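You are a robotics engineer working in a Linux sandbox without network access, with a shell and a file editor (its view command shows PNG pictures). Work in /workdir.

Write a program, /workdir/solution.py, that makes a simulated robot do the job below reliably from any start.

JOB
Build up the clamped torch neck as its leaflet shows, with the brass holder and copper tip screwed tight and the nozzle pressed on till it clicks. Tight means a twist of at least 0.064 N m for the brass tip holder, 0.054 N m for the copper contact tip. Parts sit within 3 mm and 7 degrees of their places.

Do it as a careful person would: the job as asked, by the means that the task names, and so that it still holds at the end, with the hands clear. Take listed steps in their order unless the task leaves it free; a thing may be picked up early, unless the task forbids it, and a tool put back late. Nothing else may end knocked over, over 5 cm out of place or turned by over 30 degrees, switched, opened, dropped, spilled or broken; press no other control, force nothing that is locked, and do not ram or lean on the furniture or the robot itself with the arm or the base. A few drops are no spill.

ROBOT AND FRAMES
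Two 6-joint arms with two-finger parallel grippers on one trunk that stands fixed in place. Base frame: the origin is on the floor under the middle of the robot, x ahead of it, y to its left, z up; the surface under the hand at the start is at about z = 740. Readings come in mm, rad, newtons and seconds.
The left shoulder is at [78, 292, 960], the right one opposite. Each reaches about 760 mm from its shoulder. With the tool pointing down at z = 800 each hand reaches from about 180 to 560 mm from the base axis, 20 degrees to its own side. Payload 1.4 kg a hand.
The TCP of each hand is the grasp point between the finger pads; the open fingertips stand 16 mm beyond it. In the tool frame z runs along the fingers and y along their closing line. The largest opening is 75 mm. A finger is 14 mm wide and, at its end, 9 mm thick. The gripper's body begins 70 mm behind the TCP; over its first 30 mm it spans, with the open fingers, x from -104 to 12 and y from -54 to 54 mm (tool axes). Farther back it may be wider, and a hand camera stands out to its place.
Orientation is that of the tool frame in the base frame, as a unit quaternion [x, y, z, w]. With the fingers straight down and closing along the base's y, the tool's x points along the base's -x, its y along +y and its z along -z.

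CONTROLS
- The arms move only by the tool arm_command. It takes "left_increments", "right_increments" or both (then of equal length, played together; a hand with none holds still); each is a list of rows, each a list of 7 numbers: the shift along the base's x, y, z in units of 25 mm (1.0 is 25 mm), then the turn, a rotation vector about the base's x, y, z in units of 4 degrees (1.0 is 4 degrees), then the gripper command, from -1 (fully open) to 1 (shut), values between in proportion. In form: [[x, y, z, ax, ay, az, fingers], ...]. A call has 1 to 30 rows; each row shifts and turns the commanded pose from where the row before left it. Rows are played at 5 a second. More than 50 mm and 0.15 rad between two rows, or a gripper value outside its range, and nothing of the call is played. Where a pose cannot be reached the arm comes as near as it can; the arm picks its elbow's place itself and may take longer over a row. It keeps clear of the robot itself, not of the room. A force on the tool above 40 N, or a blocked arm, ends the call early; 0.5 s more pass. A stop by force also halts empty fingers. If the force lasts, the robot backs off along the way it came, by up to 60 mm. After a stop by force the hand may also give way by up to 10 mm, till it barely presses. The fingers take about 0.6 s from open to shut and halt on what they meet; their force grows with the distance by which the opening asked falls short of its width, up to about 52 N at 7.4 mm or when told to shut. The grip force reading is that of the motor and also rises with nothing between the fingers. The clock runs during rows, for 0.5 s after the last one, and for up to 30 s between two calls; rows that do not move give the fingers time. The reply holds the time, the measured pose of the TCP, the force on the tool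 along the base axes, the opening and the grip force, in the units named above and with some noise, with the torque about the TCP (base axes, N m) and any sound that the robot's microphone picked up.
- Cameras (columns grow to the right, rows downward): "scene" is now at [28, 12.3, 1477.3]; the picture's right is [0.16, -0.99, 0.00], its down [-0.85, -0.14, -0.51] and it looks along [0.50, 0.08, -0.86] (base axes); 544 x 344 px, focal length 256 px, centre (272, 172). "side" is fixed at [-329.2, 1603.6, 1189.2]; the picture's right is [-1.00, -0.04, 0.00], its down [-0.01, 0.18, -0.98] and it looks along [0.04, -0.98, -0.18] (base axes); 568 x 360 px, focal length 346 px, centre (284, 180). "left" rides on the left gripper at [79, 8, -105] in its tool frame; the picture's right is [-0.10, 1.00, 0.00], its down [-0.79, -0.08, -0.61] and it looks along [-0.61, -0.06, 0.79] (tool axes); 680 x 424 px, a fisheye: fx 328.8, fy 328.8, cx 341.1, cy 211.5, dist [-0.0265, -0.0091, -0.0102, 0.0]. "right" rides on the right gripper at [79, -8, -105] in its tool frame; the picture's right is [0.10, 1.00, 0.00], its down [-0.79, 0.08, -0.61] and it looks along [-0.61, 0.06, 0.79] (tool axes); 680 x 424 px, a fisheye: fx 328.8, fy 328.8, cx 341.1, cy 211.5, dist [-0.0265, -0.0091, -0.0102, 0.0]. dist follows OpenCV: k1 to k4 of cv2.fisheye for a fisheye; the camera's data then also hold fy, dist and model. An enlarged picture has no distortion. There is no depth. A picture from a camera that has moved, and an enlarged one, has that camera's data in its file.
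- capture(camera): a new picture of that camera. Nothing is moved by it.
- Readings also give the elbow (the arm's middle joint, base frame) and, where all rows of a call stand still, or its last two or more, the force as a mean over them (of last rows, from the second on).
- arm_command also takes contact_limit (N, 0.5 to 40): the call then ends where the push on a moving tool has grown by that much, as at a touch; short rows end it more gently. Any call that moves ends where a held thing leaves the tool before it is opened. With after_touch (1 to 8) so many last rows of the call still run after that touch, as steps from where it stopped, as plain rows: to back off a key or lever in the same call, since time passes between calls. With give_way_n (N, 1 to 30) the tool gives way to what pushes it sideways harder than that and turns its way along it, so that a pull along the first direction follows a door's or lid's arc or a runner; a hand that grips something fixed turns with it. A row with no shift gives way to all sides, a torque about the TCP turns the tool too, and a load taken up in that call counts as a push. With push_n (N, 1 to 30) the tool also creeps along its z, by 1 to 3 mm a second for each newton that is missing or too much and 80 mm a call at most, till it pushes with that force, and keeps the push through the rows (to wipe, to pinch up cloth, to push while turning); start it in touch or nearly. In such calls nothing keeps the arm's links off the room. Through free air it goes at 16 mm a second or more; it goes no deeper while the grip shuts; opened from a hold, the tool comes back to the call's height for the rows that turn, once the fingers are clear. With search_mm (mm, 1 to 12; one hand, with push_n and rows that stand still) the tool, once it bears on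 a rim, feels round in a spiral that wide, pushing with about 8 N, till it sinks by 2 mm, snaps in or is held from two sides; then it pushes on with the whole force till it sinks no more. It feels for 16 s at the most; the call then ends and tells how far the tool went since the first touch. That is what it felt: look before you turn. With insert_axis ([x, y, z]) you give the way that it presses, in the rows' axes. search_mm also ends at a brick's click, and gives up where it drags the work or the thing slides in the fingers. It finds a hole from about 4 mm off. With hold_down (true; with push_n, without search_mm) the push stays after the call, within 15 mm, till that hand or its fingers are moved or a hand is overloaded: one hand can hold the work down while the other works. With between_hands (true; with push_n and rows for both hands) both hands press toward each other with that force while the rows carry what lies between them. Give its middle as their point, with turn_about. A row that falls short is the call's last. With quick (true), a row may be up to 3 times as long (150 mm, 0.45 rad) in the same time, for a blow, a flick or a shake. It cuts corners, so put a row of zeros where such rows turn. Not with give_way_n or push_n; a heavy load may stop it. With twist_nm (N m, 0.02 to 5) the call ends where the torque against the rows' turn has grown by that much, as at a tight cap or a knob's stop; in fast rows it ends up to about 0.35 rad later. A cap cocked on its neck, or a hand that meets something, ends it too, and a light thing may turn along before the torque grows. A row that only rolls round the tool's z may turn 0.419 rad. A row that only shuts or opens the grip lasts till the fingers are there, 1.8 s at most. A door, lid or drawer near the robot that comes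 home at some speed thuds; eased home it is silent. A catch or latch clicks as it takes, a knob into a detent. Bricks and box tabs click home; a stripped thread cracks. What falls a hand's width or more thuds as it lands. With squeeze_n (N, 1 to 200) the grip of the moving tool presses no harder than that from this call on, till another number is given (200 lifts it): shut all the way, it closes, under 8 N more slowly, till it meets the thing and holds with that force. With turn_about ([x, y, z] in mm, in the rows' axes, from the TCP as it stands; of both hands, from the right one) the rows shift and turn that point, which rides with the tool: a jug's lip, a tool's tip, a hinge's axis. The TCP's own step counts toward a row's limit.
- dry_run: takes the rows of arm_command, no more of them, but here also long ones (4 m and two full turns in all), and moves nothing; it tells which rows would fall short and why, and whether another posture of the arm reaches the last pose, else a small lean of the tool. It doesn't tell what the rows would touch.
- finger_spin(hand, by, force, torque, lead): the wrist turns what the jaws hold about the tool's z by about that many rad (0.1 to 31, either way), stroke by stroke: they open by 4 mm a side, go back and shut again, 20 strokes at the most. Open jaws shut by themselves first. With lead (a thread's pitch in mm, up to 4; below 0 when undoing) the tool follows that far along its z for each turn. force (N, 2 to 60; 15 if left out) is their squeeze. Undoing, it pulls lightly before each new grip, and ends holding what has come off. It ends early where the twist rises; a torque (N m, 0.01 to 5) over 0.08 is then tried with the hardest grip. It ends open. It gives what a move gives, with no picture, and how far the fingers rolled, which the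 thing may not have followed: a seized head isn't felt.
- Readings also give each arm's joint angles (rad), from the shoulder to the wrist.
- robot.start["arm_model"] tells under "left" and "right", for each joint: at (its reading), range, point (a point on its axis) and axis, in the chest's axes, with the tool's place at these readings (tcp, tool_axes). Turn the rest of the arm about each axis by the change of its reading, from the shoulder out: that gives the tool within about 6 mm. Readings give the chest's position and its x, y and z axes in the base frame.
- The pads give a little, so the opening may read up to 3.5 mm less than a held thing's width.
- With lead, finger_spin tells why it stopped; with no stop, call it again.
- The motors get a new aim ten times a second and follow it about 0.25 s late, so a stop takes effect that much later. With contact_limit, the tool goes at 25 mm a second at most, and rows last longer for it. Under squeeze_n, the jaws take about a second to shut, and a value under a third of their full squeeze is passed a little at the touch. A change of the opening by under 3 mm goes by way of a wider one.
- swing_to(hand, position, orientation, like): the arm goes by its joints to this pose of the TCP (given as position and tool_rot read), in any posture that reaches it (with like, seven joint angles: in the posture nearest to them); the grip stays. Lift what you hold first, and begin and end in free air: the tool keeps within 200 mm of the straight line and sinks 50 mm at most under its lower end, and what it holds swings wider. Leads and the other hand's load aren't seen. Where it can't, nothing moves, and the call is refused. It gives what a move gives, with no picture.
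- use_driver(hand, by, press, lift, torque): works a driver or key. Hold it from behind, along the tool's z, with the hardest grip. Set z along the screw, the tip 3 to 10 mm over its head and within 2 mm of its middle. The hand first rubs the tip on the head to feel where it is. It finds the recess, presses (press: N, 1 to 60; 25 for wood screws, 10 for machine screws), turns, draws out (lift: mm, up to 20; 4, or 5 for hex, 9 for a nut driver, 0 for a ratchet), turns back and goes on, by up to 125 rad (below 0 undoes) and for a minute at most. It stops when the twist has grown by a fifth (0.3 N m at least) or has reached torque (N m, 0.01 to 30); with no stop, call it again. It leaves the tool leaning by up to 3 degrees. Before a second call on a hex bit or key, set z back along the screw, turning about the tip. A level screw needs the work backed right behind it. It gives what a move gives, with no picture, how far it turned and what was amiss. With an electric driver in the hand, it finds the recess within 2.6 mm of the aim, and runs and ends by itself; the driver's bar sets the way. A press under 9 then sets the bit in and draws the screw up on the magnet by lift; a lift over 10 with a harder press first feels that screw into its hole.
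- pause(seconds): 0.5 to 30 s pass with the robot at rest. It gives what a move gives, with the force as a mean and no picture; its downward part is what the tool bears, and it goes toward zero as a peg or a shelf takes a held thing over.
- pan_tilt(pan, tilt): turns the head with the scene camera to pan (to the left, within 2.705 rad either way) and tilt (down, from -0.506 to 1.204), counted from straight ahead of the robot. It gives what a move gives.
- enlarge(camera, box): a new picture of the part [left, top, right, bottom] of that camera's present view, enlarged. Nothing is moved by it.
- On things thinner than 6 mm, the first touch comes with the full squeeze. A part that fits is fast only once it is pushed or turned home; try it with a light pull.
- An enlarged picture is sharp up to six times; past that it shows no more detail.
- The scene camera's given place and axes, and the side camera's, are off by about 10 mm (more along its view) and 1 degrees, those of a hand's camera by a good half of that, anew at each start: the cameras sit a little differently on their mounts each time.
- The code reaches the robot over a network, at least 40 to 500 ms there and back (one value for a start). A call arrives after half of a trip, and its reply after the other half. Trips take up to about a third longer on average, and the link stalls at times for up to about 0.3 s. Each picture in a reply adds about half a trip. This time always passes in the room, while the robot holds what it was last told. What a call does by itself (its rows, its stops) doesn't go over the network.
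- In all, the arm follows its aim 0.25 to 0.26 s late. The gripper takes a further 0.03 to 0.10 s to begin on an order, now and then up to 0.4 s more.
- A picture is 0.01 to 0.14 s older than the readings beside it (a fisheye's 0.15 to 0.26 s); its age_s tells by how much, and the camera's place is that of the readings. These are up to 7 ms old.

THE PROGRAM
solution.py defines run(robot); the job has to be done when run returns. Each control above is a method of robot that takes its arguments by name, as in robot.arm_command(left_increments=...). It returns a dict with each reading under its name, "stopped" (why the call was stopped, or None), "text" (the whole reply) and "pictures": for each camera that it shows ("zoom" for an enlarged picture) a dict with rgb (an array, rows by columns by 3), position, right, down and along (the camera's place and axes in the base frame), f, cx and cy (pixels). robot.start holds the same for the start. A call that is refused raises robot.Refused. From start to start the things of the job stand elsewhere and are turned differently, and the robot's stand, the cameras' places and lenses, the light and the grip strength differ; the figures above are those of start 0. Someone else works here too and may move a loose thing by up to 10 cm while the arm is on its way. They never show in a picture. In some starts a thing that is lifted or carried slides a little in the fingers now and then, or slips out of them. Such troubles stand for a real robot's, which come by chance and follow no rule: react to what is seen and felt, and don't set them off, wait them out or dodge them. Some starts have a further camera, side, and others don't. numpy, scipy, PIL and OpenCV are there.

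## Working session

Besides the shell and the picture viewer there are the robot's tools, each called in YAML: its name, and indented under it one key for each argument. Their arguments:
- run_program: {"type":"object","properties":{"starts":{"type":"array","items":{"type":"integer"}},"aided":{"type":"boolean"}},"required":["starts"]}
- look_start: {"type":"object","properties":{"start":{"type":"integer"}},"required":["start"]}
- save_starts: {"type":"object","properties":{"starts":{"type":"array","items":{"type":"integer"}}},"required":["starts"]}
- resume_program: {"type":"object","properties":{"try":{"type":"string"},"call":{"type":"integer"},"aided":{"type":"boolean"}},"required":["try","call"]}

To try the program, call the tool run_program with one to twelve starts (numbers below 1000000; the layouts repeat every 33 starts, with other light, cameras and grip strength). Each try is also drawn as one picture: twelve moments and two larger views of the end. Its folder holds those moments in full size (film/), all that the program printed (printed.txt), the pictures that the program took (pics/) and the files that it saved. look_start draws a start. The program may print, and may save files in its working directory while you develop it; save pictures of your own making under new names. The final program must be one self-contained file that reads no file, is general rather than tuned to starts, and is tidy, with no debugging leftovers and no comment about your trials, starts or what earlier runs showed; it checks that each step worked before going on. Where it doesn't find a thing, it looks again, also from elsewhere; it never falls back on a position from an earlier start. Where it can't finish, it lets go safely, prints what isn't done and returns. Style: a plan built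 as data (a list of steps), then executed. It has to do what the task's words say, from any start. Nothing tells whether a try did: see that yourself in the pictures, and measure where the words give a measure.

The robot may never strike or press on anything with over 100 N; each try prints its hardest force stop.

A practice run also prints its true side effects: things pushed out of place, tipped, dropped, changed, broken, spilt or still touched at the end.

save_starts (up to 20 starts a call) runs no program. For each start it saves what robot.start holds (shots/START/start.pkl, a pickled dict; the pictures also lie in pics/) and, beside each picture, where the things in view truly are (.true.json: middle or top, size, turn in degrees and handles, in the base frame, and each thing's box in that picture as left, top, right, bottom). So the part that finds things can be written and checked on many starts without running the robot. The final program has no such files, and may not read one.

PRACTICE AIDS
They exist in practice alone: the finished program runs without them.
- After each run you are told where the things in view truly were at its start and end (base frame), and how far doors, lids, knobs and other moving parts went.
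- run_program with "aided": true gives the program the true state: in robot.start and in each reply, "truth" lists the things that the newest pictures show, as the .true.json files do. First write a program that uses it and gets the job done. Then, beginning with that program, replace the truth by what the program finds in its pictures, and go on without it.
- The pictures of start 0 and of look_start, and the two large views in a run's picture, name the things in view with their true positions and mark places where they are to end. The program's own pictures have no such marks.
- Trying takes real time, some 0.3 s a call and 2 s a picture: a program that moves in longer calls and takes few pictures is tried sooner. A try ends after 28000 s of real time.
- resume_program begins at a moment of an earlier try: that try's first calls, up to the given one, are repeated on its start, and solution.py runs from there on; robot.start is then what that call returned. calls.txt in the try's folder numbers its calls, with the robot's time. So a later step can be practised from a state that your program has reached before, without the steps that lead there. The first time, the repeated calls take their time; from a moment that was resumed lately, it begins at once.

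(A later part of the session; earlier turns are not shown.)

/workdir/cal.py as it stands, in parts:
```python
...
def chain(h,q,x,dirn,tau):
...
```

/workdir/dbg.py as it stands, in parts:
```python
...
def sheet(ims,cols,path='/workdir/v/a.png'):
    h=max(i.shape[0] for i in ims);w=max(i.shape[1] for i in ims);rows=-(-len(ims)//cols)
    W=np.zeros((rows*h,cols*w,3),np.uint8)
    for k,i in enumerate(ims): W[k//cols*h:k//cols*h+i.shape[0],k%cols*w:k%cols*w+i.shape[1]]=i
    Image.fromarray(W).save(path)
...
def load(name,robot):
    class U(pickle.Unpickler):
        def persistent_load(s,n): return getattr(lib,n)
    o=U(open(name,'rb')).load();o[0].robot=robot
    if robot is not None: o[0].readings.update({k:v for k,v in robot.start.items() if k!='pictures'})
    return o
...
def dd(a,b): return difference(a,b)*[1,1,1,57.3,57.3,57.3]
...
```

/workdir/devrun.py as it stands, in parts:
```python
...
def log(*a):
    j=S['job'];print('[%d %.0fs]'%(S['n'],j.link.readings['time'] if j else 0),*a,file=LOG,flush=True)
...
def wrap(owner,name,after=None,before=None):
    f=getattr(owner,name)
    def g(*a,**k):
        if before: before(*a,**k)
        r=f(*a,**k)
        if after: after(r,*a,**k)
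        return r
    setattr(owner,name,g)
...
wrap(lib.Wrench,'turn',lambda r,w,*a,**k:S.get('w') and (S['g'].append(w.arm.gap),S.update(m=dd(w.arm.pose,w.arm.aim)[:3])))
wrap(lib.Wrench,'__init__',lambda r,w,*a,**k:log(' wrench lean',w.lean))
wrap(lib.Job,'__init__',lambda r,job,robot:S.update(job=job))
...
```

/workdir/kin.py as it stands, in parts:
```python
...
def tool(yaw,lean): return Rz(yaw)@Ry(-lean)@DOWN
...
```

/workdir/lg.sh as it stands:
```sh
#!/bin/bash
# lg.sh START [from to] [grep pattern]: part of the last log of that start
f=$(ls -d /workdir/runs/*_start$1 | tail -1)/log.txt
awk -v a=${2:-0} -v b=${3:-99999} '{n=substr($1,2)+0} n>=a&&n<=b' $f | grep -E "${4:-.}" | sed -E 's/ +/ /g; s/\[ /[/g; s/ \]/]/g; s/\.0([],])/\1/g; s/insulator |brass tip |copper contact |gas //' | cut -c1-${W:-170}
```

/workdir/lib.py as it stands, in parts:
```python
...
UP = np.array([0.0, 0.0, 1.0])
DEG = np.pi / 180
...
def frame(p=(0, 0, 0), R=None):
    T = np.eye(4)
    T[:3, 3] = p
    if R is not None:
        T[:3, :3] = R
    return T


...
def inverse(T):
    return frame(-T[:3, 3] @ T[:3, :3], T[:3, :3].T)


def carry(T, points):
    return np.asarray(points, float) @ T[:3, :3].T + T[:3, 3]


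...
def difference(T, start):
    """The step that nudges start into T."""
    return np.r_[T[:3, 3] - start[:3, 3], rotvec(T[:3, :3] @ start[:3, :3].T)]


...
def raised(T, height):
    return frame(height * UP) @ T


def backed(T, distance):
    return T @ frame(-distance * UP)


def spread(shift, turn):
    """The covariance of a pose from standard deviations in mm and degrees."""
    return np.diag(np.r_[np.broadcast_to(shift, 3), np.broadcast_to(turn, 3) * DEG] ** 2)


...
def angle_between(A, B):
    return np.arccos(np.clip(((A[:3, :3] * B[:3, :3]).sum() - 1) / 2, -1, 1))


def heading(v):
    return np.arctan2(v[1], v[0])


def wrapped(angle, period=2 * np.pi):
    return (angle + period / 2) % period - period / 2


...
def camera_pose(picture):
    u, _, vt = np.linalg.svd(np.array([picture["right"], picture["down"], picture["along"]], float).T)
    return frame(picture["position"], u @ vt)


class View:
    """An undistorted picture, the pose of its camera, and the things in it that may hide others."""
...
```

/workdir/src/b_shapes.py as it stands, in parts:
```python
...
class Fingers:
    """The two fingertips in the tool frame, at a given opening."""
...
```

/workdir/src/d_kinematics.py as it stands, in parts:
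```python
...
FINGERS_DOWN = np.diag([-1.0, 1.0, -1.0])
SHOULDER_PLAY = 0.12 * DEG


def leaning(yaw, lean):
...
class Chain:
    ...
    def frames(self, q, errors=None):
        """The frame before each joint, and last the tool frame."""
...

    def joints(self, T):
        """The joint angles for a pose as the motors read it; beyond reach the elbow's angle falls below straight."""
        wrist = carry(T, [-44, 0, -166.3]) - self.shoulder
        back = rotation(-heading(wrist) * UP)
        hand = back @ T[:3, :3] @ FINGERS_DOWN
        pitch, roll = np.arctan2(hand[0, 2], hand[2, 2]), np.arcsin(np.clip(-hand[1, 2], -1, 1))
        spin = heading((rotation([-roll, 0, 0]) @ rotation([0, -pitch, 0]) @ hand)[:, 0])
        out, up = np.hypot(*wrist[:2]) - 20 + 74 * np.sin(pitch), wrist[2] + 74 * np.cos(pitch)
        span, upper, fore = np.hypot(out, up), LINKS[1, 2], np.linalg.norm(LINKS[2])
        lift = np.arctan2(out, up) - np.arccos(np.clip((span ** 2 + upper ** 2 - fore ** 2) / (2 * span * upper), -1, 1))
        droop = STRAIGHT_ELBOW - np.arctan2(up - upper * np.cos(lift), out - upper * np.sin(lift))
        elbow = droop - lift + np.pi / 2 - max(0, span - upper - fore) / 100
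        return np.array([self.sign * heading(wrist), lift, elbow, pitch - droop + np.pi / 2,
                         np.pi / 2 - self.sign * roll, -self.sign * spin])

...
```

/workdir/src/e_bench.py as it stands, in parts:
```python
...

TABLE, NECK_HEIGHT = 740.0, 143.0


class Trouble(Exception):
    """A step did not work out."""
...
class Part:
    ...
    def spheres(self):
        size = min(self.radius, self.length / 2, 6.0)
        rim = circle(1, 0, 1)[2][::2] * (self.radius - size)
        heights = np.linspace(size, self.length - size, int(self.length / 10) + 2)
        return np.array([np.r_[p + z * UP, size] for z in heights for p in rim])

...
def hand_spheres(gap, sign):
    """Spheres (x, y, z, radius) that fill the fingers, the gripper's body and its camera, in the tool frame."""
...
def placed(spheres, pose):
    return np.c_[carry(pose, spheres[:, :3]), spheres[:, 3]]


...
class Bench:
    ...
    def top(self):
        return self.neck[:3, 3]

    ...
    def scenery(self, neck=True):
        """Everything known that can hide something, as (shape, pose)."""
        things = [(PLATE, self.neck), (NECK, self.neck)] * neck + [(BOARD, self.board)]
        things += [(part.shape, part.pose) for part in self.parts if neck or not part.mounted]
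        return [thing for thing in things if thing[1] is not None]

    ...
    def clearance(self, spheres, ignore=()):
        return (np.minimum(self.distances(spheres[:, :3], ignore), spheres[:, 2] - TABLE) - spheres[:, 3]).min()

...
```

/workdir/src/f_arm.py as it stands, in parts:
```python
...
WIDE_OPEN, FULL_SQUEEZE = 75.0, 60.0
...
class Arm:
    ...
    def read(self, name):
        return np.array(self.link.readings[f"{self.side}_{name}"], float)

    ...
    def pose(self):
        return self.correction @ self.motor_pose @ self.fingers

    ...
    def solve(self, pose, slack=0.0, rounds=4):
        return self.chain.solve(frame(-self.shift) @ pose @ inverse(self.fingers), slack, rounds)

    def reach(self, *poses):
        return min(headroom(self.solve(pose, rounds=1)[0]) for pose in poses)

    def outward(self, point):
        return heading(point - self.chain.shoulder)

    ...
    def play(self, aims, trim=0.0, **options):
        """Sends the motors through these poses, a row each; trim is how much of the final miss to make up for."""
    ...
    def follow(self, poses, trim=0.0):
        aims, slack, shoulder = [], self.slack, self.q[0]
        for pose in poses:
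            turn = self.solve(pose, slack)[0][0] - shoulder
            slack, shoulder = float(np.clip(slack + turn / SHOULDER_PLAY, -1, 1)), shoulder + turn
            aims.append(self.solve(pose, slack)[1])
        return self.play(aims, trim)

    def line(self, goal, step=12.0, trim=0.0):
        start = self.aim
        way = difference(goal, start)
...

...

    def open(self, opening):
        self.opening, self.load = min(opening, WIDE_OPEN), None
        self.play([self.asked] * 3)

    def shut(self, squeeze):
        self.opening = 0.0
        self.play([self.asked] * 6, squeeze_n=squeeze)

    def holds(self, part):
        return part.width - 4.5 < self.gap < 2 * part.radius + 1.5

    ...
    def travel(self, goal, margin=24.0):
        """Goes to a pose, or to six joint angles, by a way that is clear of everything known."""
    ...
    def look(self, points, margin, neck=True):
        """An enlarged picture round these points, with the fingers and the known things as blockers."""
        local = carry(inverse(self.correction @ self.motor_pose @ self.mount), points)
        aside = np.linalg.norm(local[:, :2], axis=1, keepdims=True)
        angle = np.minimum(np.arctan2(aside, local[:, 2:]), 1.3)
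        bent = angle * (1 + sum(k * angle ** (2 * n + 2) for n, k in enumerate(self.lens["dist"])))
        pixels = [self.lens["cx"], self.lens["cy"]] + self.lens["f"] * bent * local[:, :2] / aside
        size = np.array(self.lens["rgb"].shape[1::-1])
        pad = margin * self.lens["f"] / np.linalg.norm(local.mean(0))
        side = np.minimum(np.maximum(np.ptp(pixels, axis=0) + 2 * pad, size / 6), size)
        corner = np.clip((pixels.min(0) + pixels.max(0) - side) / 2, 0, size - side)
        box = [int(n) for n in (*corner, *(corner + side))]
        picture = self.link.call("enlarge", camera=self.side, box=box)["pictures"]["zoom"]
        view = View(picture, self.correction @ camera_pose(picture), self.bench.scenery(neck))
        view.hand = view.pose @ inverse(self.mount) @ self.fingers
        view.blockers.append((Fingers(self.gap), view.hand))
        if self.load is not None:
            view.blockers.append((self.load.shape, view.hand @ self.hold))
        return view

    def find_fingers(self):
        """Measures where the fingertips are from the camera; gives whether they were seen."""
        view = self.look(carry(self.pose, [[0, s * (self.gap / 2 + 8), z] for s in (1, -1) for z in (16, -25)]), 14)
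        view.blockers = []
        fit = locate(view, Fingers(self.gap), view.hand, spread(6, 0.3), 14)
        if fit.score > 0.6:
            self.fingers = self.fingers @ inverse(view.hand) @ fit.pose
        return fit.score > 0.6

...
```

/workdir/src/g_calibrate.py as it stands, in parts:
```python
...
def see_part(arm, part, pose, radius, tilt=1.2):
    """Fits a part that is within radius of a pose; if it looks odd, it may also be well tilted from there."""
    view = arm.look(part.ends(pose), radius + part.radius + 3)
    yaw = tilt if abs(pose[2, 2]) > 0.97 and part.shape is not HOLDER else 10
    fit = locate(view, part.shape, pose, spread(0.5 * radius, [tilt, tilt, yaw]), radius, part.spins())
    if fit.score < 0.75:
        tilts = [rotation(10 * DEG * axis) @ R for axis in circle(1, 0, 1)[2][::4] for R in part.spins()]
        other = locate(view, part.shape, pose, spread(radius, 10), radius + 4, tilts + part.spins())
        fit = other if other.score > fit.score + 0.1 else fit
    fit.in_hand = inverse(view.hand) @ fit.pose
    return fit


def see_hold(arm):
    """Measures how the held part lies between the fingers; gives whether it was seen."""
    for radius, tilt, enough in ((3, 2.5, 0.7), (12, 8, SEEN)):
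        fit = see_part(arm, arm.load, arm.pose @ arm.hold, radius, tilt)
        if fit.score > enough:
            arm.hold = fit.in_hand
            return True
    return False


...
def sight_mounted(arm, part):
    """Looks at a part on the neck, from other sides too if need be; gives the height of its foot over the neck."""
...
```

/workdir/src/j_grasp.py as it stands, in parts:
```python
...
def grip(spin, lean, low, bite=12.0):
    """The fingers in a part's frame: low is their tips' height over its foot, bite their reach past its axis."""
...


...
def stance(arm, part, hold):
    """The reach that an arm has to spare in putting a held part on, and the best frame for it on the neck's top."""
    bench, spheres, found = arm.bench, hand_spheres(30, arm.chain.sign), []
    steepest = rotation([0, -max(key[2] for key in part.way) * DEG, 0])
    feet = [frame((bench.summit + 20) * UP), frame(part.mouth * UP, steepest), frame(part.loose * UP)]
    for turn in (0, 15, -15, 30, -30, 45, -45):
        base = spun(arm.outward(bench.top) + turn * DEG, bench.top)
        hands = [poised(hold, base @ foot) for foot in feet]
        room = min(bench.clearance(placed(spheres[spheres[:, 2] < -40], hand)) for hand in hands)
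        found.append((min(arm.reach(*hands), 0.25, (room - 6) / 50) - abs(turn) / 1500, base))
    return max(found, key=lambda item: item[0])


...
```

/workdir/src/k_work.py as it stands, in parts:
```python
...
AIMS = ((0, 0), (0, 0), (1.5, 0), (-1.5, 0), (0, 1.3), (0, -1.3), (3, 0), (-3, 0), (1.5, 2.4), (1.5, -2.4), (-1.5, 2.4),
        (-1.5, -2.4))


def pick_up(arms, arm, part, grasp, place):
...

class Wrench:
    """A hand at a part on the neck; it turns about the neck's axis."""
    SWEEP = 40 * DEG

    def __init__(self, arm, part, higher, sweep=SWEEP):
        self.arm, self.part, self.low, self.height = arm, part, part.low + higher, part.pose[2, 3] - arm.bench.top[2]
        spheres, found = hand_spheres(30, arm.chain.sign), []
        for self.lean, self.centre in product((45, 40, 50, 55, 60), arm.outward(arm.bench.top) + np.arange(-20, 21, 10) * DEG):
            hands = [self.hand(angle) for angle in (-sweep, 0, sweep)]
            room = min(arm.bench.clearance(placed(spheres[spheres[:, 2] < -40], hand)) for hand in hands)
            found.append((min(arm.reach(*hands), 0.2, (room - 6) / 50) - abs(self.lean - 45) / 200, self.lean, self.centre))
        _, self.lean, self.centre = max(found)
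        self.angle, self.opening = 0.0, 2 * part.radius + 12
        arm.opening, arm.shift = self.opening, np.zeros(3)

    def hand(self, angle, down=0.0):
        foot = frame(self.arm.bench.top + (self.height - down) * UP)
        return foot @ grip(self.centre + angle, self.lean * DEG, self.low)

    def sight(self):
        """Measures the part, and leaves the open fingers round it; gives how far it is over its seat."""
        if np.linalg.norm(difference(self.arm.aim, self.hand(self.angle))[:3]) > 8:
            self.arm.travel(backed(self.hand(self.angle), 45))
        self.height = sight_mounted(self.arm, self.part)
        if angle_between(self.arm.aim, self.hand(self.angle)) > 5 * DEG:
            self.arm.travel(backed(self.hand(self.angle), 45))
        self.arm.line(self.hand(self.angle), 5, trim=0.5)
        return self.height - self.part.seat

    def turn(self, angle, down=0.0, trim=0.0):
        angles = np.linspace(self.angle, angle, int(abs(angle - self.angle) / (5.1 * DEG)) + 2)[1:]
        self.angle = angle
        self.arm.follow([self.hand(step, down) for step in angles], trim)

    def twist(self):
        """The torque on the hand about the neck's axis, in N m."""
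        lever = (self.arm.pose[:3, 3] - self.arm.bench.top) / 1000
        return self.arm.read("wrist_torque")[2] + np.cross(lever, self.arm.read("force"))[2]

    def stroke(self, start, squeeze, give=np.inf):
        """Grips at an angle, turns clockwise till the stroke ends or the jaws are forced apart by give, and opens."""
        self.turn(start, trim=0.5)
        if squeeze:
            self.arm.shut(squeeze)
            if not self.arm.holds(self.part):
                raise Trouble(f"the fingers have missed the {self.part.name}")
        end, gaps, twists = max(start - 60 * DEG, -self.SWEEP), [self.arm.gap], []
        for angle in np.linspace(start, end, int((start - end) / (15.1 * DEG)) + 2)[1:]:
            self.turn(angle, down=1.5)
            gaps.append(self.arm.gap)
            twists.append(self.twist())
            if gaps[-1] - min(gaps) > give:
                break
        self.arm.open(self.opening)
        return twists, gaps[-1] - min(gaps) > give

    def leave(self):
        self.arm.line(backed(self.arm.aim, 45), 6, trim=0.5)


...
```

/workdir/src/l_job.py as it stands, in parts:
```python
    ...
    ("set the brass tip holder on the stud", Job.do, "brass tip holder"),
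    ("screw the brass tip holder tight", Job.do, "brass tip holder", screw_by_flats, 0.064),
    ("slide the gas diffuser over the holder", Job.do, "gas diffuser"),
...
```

```bash
cd /workdir && python - <<'E'
p='src/f_arm.py';s=open(p).read()
s=s.replace('''        local = carry(inverse(self.correction @ self.motor_pose @ self.mount), points)
''','''        camera = self.correction @ self.motor_pose @ self.mount
        local = carry(inverse(camera), points)
''')
s=s.replace('''        view = View(picture, self.correction @ camera_pose(picture), self.bench.scenery(neck))
        view.hand = view.pose @ inverse(self.mount) @ self.fingers
        view.blockers.append((Fingers(self.gap), view.hand))
        if self.load is not None:
            view.blockers.append((self.load.shape, view.hand @ self.hold))
        return view
''','''        blockers = self.bench.scenery(neck) + [(Fingers(self.gap), self.pose)]
        return View(picture, camera, blockers + ([] if self.load is None else [(self.load.shape, self.pose @ self.hold)]))
''')
s=s.replace('''Fingers(self.gap), view.hand, spread(6''','''Fingers(self.gap), self.pose, spread(6''').replace("self.fingers @ inverse(view.hand) @ fit.pose","self.fingers @ inverse(self.pose) @ fit.pose")
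s=s.replace('''        self.play([self.asked] * 3)''','''        self.play([self.asked] * 2)''').replace("self.play([self.asked] * 6, squeeze_n","self.play([self.asked] * 3, squeeze_n")
s=s.replace('''    def open(self, opening):''','''    def push(self, pose, force):
        """Aims the soft joints past a pose by just so much that the hand, held there, pushes with this force."""
        q = self.solve(pose)[0]
        self.play([self.chain.frames(q + self.chain.give(q, force))[6]] * 2)

    def open(self, opening):''')
open(p,'w').write(s)
p='src/d_kinematics.py';s=open(p).read()
s=s.replace('''SHOULDER_PLAY = 0.12 * DEG
''','''SHOULDER_PLAY = 0.12 * DEG
STIFFNESS = np.array([360e3, 360e3, 360e3, 18e3, 11e3, 9e3])    # N mm for a radian
''')
s=s.replace('''    def joints(self, T):''','''    def give(self, q, force):
        """How far the joints yield to a force on the tool."""
        *frames, tool = self.frames(q)
        torques = [T[:3, :3] @ axis @ np.cross(tool[:3, 3] - T[:3, 3], force) for T, axis in zip(frames, self.axes)]
        return np.array(torques) / STIFFNESS

    def joints(self, T):''')
open(p,'w').write(s)
p='src/g_calibrate.py';s=open(p).read()
s=s.replace('''        fit = other if other.score > fit.score + 0.1 else fit
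    fit.in_hand = inverse(view.hand) @ fit.pose
''','''        fit = other if other.score > fit.score + 0.1 else fit
''').replace("arm.hold = fit.in_hand","arm.hold = inverse(arm.pose) @ fit.pose")
open(p,'w').write(s)

p='src/k_work.py';s=open(p).read()
s=s[:s.index("class Wrench")]+'''class Wrench:
    """A hand at a part on the neck; it turns about the neck's axis, and angles count from the middle of its sweep."""
    STROKE, PITCH = 60 * DEG, 1.0

    def __init__(self, arm, part, higher, leans, sweep):
        self.arm, self.part, self.sweep, self.low = arm, part, sweep, part.low + higher
        self.height, self.angle, self.opening = part.pose[2, 3] - arm.bench.top[2], 0.0, 2 * part.radius + 12
        arm.opening, arm.shift = self.opening, np.zeros(3)
        body, found = hand_spheres(30, arm.chain.sign)[FINGER_SPHERES:], []
        for (rank, self.lean), turn in product(enumerate(leans), np.arange(-20, 21, 10) * DEG):
            self.centre = arm.outward(arm.bench.top) + turn
            hands = [self.hand(angle) for angle in (-sweep, 0, sweep)]
            room = min(arm.bench.clearance(placed(body, hand)) for hand in hands)
            found.append((min(arm.reach(*hands), 0.13, (room - 6) / 50) - rank / 100 - abs(turn) / 100, self.lean, self.centre))
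        _, self.lean, self.centre = max(found)

    def hand(self, angle, down=0.0):
        return frame(self.arm.bench.top + (self.height - down) * UP) @ grip(self.centre + angle, self.lean * DEG, self.low)

    def come_near(self):
        goal = self.hand(self.angle)
        if angle_between(self.arm.aim, goal) > 5 * DEG or np.linalg.norm(difference(self.arm.aim, goal)[:3]) > 55:
            self.arm.travel(backed(goal, 45))

    def sight(self):
        """Measures the part, and leaves the open fingers round it; gives how far it is over its seat."""
        self.come_near()
        self.height = sight_mounted(self.arm, self.part)
        self.come_near()
        self.arm.line(self.hand(self.angle), 6, trim=0.5)
        return self.height - self.part.seat

    def turn(self, angle, down=0.0, trim=0.0):
        angles = np.linspace(self.angle, angle, int(abs(angle - self.angle) / (7.6 * DEG)) + 2)[1:]
        self.angle = angle
        self.arm.follow([self.hand(step, down) for step in angles], trim)

    def shut(self, squeeze):
        self.arm.shut(squeeze)
        if not self.arm.holds(self.part):
            raise Trouble(f"the fingers have missed the {self.part.name}")

    def stroke(self, start, squeeze, length=STROKE, pieces=1, give=np.inf):
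        """Grips, turns clockwise and opens; gives the twists felt, and whether the jaws were forced apart by give."""
        self.turn(start, trim=0.5)
        if squeeze:
            self.shut(squeeze)
        narrowest, twists = self.arm.gap, []
        for angle in np.linspace(start, max(start - length, -self.sweep), pieces + 1)[1:]:
            self.turn(angle, down=1.5)
            lever = (self.arm.pose[:3, 3] - self.arm.bench.top) / 1000
            twists.append(self.arm.read("wrist_torque")[2] + np.cross(lever, self.arm.read("force"))[2])
            narrowest = min(narrowest, self.arm.gap)
            if forced := self.arm.gap > narrowest + give:
                break
        if squeeze:
            self.arm.open(self.opening)
            self.height = max(self.part.seat, self.height - self.PITCH * (start - self.angle) / (2 * np.pi))
        return twists, forced

    def leave(self):
        self.arm.line(backed(self.arm.aim, 45), 8, trim=0.5)


def screw_by_flats(arm, part):
    """Screws a hexagon on till it forces the jaws apart and no longer follows them, which takes over 0.1 N m."""
    wrench, before = Wrench(arm, part, 0, (45, 50, 55, 60), 40 * DEG), None
    for _ in range(12):
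        left, yaw = wrench.sight(), heading(part.pose[:3, 0])
        if before is not None and abs(wrapped(yaw - before, 60 * DEG)) < 5 * DEG and left < SEATED:
            return wrench.leave()
        start = wrapped(yaw + 20 * DEG - wrench.centre, 60 * DEG) + 10 * DEG
        for count in range(12 if left > 3 else 8):
            near_seat = wrench.height < part.seat + SEATED
            _, forced = wrench.stroke(start, 20, pieces=4 if near_seat else 1, give=0.5)
            if forced and near_seat:
                break
            start = wrench.angle + wrench.STROKE
        before = yaw if forced and count == 0 else None
    raise Trouble(f"the {part.name} does not come tight")


def screw_by_friction(arm, part, tight):
    """Screws a round part down to its seat, till the hardest grip slips on it at more than the twist called tight."""
    wrench = Wrench(arm, part, 3, (45, 50, 55, 60), 30 * DEG)
    left = wrench.sight()
    for _ in range(6):
        for _ in range(int(6 * max(left, 0) / wrench.PITCH) + 2):
            wrench.stroke(30 * DEG, FULL_SQUEEZE)
        if wrench.sight() < SEATED:
            gripping, idle = (np.mean([wrench.stroke(15 * DEG, squeeze, 25 * DEG, 2)[0] for _ in range(4)])
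                              for squeeze in (FULL_SQUEEZE, 0))
            print(f"The {part.name} resists a twist of {gripping - idle:.3f} N m.")
            if gripping - idle > tight:
                return wrench.leave()
        left = wrench.height - part.seat
    raise Trouble(f"the {part.name} does not come tight")


def press_home(arm, part):
    """Pushes a part straight down, harder and harder, till it clicks."""
    wrench = Wrench(arm, part, 8, (35, 40, 45, 50, 55, 60), 0.0)
    for _ in range(4):
        left = wrench.sight()
        if left < (2 if "snap" in arm.link.heard else 0.6):
            return wrench.leave()
        wrench.shut(FULL_SQUEEZE)
        start, sunk = arm.pose[2, 3], 0.0
        for force in np.arange(2, 31, 1.5):
            arm.push(wrench.hand(0, sunk), -force * UP)
            sunk = start - arm.pose[2, 3]
            if "snap" in arm.link.heard or sunk > left + 6:
                break
        arm.line(wrench.hand(0, sunk), 4)
        arm.open(wrench.opening)
        part.pose = raised(part.pose, -min(sunk, left))
    raise Trouble(f"the {part.name} does not click home")
'''
s=s.replace('''        (-1.5, -2.4))
''','''        (-1.5, -2.4))
SEATED = 1.3    # how far over its seat a part that is home may seem to be
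''')
open(p,'w').write(s)
p='src/j_grasp.py';s=open(p).read()
s=s.replace("bench, spheres, found = arm.bench, hand_spheres(30, arm.chain.sign), []","bench, body, found = arm.bench, hand_spheres(30, arm.chain.sign)[FINGER_SPHERES:], []").replace("placed(spheres[spheres[:, 2] < -40], hand)","placed(body, hand)")
open(p,'w').write(s)
p='src/e_bench.py';s=open(p).read()
s=s.replace('''TABLE, NECK_HEIGHT = 740.0, 143.0
''','''TABLE, NECK_HEIGHT = 740.0, 143.0
FINGER_SPHERES = 64     # how many of a hand's spheres come before those of its body
''')
open(p,'w').write(s)
p='src/l_job.py';s=open(p).read()
s=s.replace("screw_by_flats, 0.064)","screw_by_flats)")
open(p,'w').write(s)
p='devrun.py';s=open(p).read()
s=s.replace("wrap(lib.Wrench,'__init__'","wrap(lib.Arm,'push',lambda r,arm,pose,f:log('  push',-f[2],'z %.1f'%(arm.pose[2,3]-arm.bench.top[2]),dd(arm.pose,pose),'F',arm.read('force')))\nwrap(lib.Wrench,'__init__'")
open(p,'w').write(s)
E
./mk.sh
```

```text
(no output)
```

run_program:
  starts: [13,16]
  aided: true

```text
start 13: the program ran to its end; ended at 858 s after 473 calls; force stops 0; side effects: none; picture: runs/035_start13/film.png
truly, at the start (base frame, mm): insulator ring middle [260.0, -447.0, 746.0], turned 162.0 degrees; gas diffuser middle [388.0, -110.0, 752.0], turned -143.0 degrees; brass tip holder middle [525.0, -177.0, 753.0], turned -5.0 degrees; copper contact tip middle [523.0, -245.0, 757.0], turned -134.0 degrees; conical nozzle middle [362.0, -331.0, 778.0], turned 110.0 degrees; yellow plug middle [236.0, -505.0, 749.0], turned -135.0 degrees; yellow control lead middle [132.0, -443.0, 745.0]; blue peg board middle [361.0, -213.0, 753.0], turned -135.0 degrees; yellow plug middle [193.0, -547.0, 749.0], turned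 -135.0 degrees; black plug middle [140.0, -600.0, 751.0], turned -135.0 degrees; black power lead middle [37.0, -539.0, 746.0]; black plug middle [98.0, -642.0, 751.0], turned -135.0 degrees; leaflet middle [619.0, -490.0, 873.0], turned -136.0 degrees
truly, at the end (base frame, mm): insulator ring middle [481.0, -305.0, 861.0], turned -94.0 degrees; gas diffuser middle [482.0, -305.0, 895.0], turned -143.0 degrees; brass tip holder middle [482.0, -305.0, 896.0], turned -31.0 degrees; copper contact tip middle [482.0, -305.0, 918.0], turned -91.0 degrees; conical nozzle middle [481.0, -305.0, 905.0], turned -176.0 degrees
The copper contact tip resists a twist of 0.142 N m.
ALL DONE real 742 s, 473 calls

start 16: the program ran to its end; ended at 1034 s after 583 calls; force stops 0; side effects: none; picture: runs/035_start16/film.png
truly, at the start (base frame, mm): insulator ring middle [262.0, 278.0, 746.0], turned 15.0 degrees; gas diffuser middle [332.0, 432.0, 752.0], turned 55.0 degrees; brass tip holder middle [389.0, 335.0, 753.0], turned -73.0 degrees; copper contact tip middle [192.0, 368.0, 757.0], turned -77.0 degrees; conical nozzle middle [361.0, 288.0, 790.0], turned 16.0 degrees; blue peg board middle [319.0, 326.0, 753.0], turned -45.0 degrees; black power lead middle [645.0, 2.0, 746.0]; yellow control lead middle [549.0, 97.0, 745.0]
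truly, at the end (base frame, mm): insulator ring middle [410.0, 446.0, 861.0], turned -35.0 degrees; gas diffuser middle [411.0, 446.0, 895.0], turned 9.0 degrees; brass tip holder middle [411.0, 446.0, 896.0], turned -8.0 degrees; copper contact tip middle [411.0, 446.0, 918.0], turned -63.0 degrees; conical nozzle middle [413.0, 446.0, 905.0], turned 99.0 degrees
Trouble: the copper contact tip is not where it was.
Trouble: the copper contact tip is not where it was.
Trouble: the copper contact tip is not where it was.
The copper contact tip resists a twist of 0.084 N m.
ALL DONE real 1020 s, 583 calls
```

```bash
cd /workdir; ls -l --time-style=full-iso runs/035_start1[36]/step[09].pkl | cut -c30-; ./lg.sh 13 0 999 'STEP| on \[|push|!!|True|wrench' | cut -c1-120; echo; ./lg.sh 16 0 999 'STEP|plan tip|see tip loose|merit tip|found tip|Trouble|!!|fingers'
```

```text
908 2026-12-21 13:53:11.689540320 +0000 runs/035_start13/step0.pkl
114 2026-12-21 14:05:30.897565796 +0000 runs/035_start13/step9.pkl
289 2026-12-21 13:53:11.577540316 +0000 runs/035_start16/step0.pkl
155 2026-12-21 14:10:06.670546775 +0000 runs/035_start16/step9.pkl
[0 0s] STEP 0 real 0
[19 10s] STEP 1 real 24
[39 56s] fingers True [-0.98 -1.01 -9.41 0.25 0.01 -0.11]
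[82 135s] see ring on [0.83 -0.13 -0.45 0.05 0.21 0.] 0.92 293 | rel [0.83 -0.13 -28.45] gap 42.8 ([481, -305, 861], -94
[82 135s] STEP 2 real 155
[112 185s] see holder on [-1.22 -0.06 0.7 -0.05 -0.13 0.04] 0.87 252 | rel [-1.22 -0.06 3.7] gap 27.8 ([482, -305, 899],
[112 185s] STEP 3 real 226
[112 185s] wrench lean 45
[114 185s] see holder on [-0.11 0.01 0.05 -0. -0.02 -0.03] 0.88 252 | rel [-1.34 -0.05 3.75] gap 27.8 ([482, -305, 899],
[165 293s] see holder on [0.57 0.64 -2.2 0.12 0.18 21.46] 0.87 252 | rel [-0.77 0.59 1.55] gap 26.2 ([482, -305, 897], -
[208 370s] stroke 22..-23 [0.15 0.28 0.11] True [26.4 11.4 11.5 12.5] miss [-0.29 -0.53 0.82]
[210 370s] see holder on [-0.3 -0.26 -1.08 -0.07 0.03 -21.61] 0.91 306 | rel [-1.07 0.34 0.47] gap 25.8 ([482, -305, 896
[216 382s] stroke 0..-20 [0.32 0.19] True [25.8 12. 12.6] miss [-0.38 -0.35 0.52]
[218 382s] see holder on [0.07 -0.12 -0.1 -0.02 0.18 -0.03] 0.89 306 | rel [-0.99 0.22 0.38] gap 26.7 ([482, -305, 896],
[220 388s] STEP 4 real 388
[250 441s] see diffuser on [0.18 -0.63 0.12 0. 0.01 0.] 0.89 257 | rel [0.18 -0.63 0.12] gap 34.2 ([482, -305, 895], -14
[250 441s] STEP 5 real 446
[281 498s] see tip on [-1.28 -0.05 0.91 -0. -0.18 -0.] 0.97 132 | rel [-1.28 -0.05 21.91] gap 23.7 ([482, -305, 921], -9
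[281 498s] STEP 6 real 502
[281 498s] wrench lean 45
[283 498s] see tip on [0.14 -0.04 0.13 0.01 -0.04 0.] 0.95 132 | rel [-1.14 -0.09 22.04] gap 23.7 ([482, -305, 921], -91
[390 714s] see tip on [0.7 0.22 -3.64 -0.05 0.18 -0.] 0.98 121 | rel [-0.44 0.13 18.4] gap 22.3 ([482, -305, 918], -91, 
[424 766s] STEP 7 real 652
[454 822s] see nozzle on [-0.98 -0.08 0.49 0.18 -0.03 -0.] 0.77 512 | rel [-0.98 -0.08 -4.51] gap 40.8 ([481, -305, 916]
[454 822s] STEP 8 real 714
[454 822s] wrench lean 50
[456 822s] see nozzle on [-0.09 0.01 0.01 0.01 0.06 0.] 0.78 512 | rel [-1.06 -0.07 -4.51] gap 40.8 ([481, -305, 916], -
[459 833s] push 2.0 z 35.1 [0.35 -0.01 -0.02 -0.06 -0.42 0.] F [1.6 0.7 1.2]
[460 835s] push 3.5 z 33.4 [0.16 -0.14 -0.79 -0.06 -0.16 -0.05] F [-2.4 0.9 1.3]
[461 836s] push 5.0 z 31.2 [0.08 -0.38 -1.34 -0.01 -0.16 -0.09] F [-1.1 0.1 1.7]
[462 837s] push 6.5 z 29.1 [-0.11 -0.3 -1.23 -0.01 -0.16 -0.1] F [1.5 0.8 5.2]
[463 838s] push 8.0 z 26.8 [0.09 0.14 -1.42 -0.06 0.1 -0.05] F [-2.1 0. 9.8]
[464 839s] push 9.5 z 24.2 [-0.3 -0.67 -1.61 -0.21 0.09 -0.11] F [-3.7 0.7 8.]
[465 841s] !! arm_command heard: snap
[465 841s] push 11.0 z 22.3 [-0.7 0.23 -1.07 -0.05 -0.06 -0.05] F [-2.5 0.7 9.2]
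[469 845s] see nozzle on [0.9 0.14 0.35 0.17 0.27 0.] 0.82 507 | rel [-0.16 0.07 -15.65] gap 39.0 ([481, -305, 905], -17
[471 851s] STEP 9 real 739

[0 0s] STEP 0 real 0
[19 10s] STEP 1 real 22
[39 48s] fingers True [-11.6 -1.41 3.79 0.22 -0.01 0.24]
[86 124s] STEP 2 real 151
[117 169s] STEP 3 real 218
[225 356s] STEP 4 real 371
[256 404s] STEP 5 real 430
[262 445s] Trouble: the tip is not where it was.
[289 514s] Trouble: the tip is not where it was.
[316 577s] Trouble: the tip is not where it was.
[402 736s] STEP 6 real 789
[529 948s] STEP 7 real 925
[559 998s] STEP 8 real 986
[574 1018s] !! arm_command heard: snap
[580 1026s] STEP 9 real 1015
```

```bash
cd /workdir && ./lg.sh 16 256 375 'plan|see.*tip|merit.*contact|found.*contact|travel|shut'; python - <<'E'
from dbg import *
f=[x for x in sorted(glob.glob('runs/035_start16/ims/*.png')) if 256<int(x[-8:-4])<375]
sheet([np.asarray(Image.open(x))[:340] for x in f[:10]],5)
E
```

```text
[256 404s] plan tip l c1 l-15 lo11 o14 p8 [192.86 370.7 767.7] z[-14.75 0.03] yaw -180.0 RELAY [313.18 445.22 740.] z[0. 0.] yaw 75.0
[258 428s] travel l [-0.28 0.26 2.37 0.76 1.65 -0.29] shift [0. 0. 0.]
[259 428s] see tip loose [-1.44 -2.82 0.88 -0.59 0.57 -0.] 0.95 130 | rel [-220.8 -86.24 -142.18] gap 23.8 ([192, 368, 757], -77, 0, [740, 774])
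[259 428s] plan tip l c1 l-15 lo11 o14 p8 [192.88 370.71 767.75] z[-14.83 0.] yaw 180.0 RELAY [313.18 445.22 740.] z[0. 0.] yaw 75.0
[262 445s] see tip loose [0.36 1.28 0.17 0.02 0.04 0.] 0.03 132 | rel [-219.02 -82.15 -142.83] gap 23.8 ([192, 368, 757], -77, 0, [740, 774])
[266 456s] travel l [-0.01 0. 0.9 1.5 1.57 0.] shift [1.27 2.65 -0.82]
[282 456s] merit tip 0.77
[282 456s] found tip (array([185.51, 370.54, 756.96]), 0) ([192, 368, 757], -77, 0, [740, 774])
[282 456s] plan tip l c3 l-15 lo11 o14 p8 [192.57 372.4 767.72] z[-14.28 -3.68] yaw -165.0 RELAY [313.18 445.22 740.] z[0. 0.] yaw 60.0
[285 497s] travel l [-0.38 0.28 2.34 0.78 1.62 -0.14] shift [0. 0. 0.]
[286 497s] see tip loose [-2.02 -2.46 -0.33 -0.54 0.74 0.] 0.99 129 | rel [-221.44 -86.01 -143.37] gap 24.0 ([192, 368, 757], -77, 0, [740, 774])
[286 497s] plan tip l c3 l-15 lo11 o14 p8 [192.57 372.44 767.75] z[-14.32 -3.84] yaw -165.0 RELAY [313.18 445.22 740.] z[0. 0.] yaw 60.0
[289 514s] see tip loose [-0.03 0.06 0.02 -0.01 -0.01 -0.] 0.00 132 | rel [-219.46 -83.53 -142.98] gap 24.0 ([192, 368, 757], -77, 0, [740, 774])
[294 526s] travel l [-0.01 0. 0.89 1.5 1.57 -0.] shift [1.8 2.3 0.37]
[310 526s] merit tip 0.77
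[310 526s] found tip (array([185.38, 370.41, 756.99]), 0) ([192, 368, 757], -77, 0, [740, 774])
[310 526s] plan tip l c3 l-15 lo11 o14 p8 [192.44 368.49 767.73] z[-14.32 3.99] yaw 165.1 RELAY [313.18 445.22 740.] z[0. 0.] yaw 90.0
[312 560s] travel l [-0.18 0.23 2.42 0.74 1.69 -0.45] shift [0. 0. 0.]
[313 560s] see tip loose [0. -2. 0.57 -0.62 0.5 0.] 0.98 130 | rel [-219.56 -85.69 -142.44] gap 23.8 ([192, 368, 757], -77, 0, [740, 774])
[313 560s] plan tip l c4 l-15 lo11 o14 p8 [192.44 368.52 767.75] z[-14.32 3.84] yaw 165.0 RELAY [313.18 445.22 740.] z[0. 0.] yaw 90.0
[316 577s] see tip loose [-0.43 -0.34 -0.05 -0.48 -0.01 0.] 0.22 129 | rel [-219.99 -84.07 -143.05] gap 23.8 ([192, 368, 757], -77, 0, [740, 774])
[320 588s] travel l [-0. 0. 0.9 1.49 1.57 0.] shift [-0.15 1.82 -0.55]
[336 588s] merit tip 0.77
[336 588s] found tip (array([185.54, 370.5 , 756.93]), 0) ([192, 368, 757], -77, 0, [740, 774])
[336 588s] plan tip l c6 l-30 lo11 o14 p10 [193.39 370.48 767.3] z[-28.56 0.14] yaw -179.9 RELAY [313.18 445.22 740.] z[0. 0.] yaw 90.0
[339 625s] travel l [-0.23 0.55 2.12 0.98 1.7 -0.22] shift [0. 0. 0.]
[340 625s] see tip loose [-0.55 -2.23 1.77 -0.67 0.78 0.] 1.00 109 | rel [-219.93 -85.81 -141.3] gap 23.6 ([192, 368, 757], -77, 0, [740, 774])
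[340 625s] plan tip l c6 l-30 lo11 o14 p10 [193.41 370.51 767.36] z[-28.65 -0.01] yaw -180.0 RELAY [313.18 445.22 740.] z[0. 0.] yaw 90.0
[343 643s] see tip loose [-0.54 -0.01 -1.11 -0.51 0.83 -0.] 0.99 109 | rel [-219.94 -83.64 -144.11] gap 23.6 ([192, 368, 757], -77, 0, [740, 774])
[349 650s] shut gap 7.6 60.2 miss [-2.85 0.61 1.23] F [1.9 1. 2.4]
[351 652s] see tip held [5.02 0.27 -0.6 -0.36 -1.1 -0.01] 0.94 52 | rel [-207.92 -82.75 -115.2] gap 7.6 ([202, 369, 782], -77, 3, [765, 800])
[354 665s] travel l [-0.78 0.78 1.69 1.06 1.24 0.7] shift [0. 0. 0.]
[355 665s] see tip held [0.53 1.34 0.06 0.79 -1.05 -0.03] 1.00 21 | rel [-88.87 -1.51 -110.34] gap 7.3 ([326, 448, 785], 2, 3, [768, 803])
[370 683s] plan tip l c0 l45 lo11 o14 p10 [313.18 442.37 767.26] z[0.01 40.51] yaw -90.0 None
[373 695s] travel l [-0.08 0.27 2.42 0.35 2.36 1.42] shift [0. 0. 0.]
[374 695s] see tip loose [3.3 -2.21 -1.99 0.15 0.02 -0.] 0.98 151 | rel [-88.47 -11.13 -144.99] gap 24.2 ([322, 440, 757], 2, 0, [740, 774])
[374 695s] plan tip l c0 l45 lo11 o14 p10 [313.18 442.37 767.26] z[0.01 40.51] yaw -90.0 None
```

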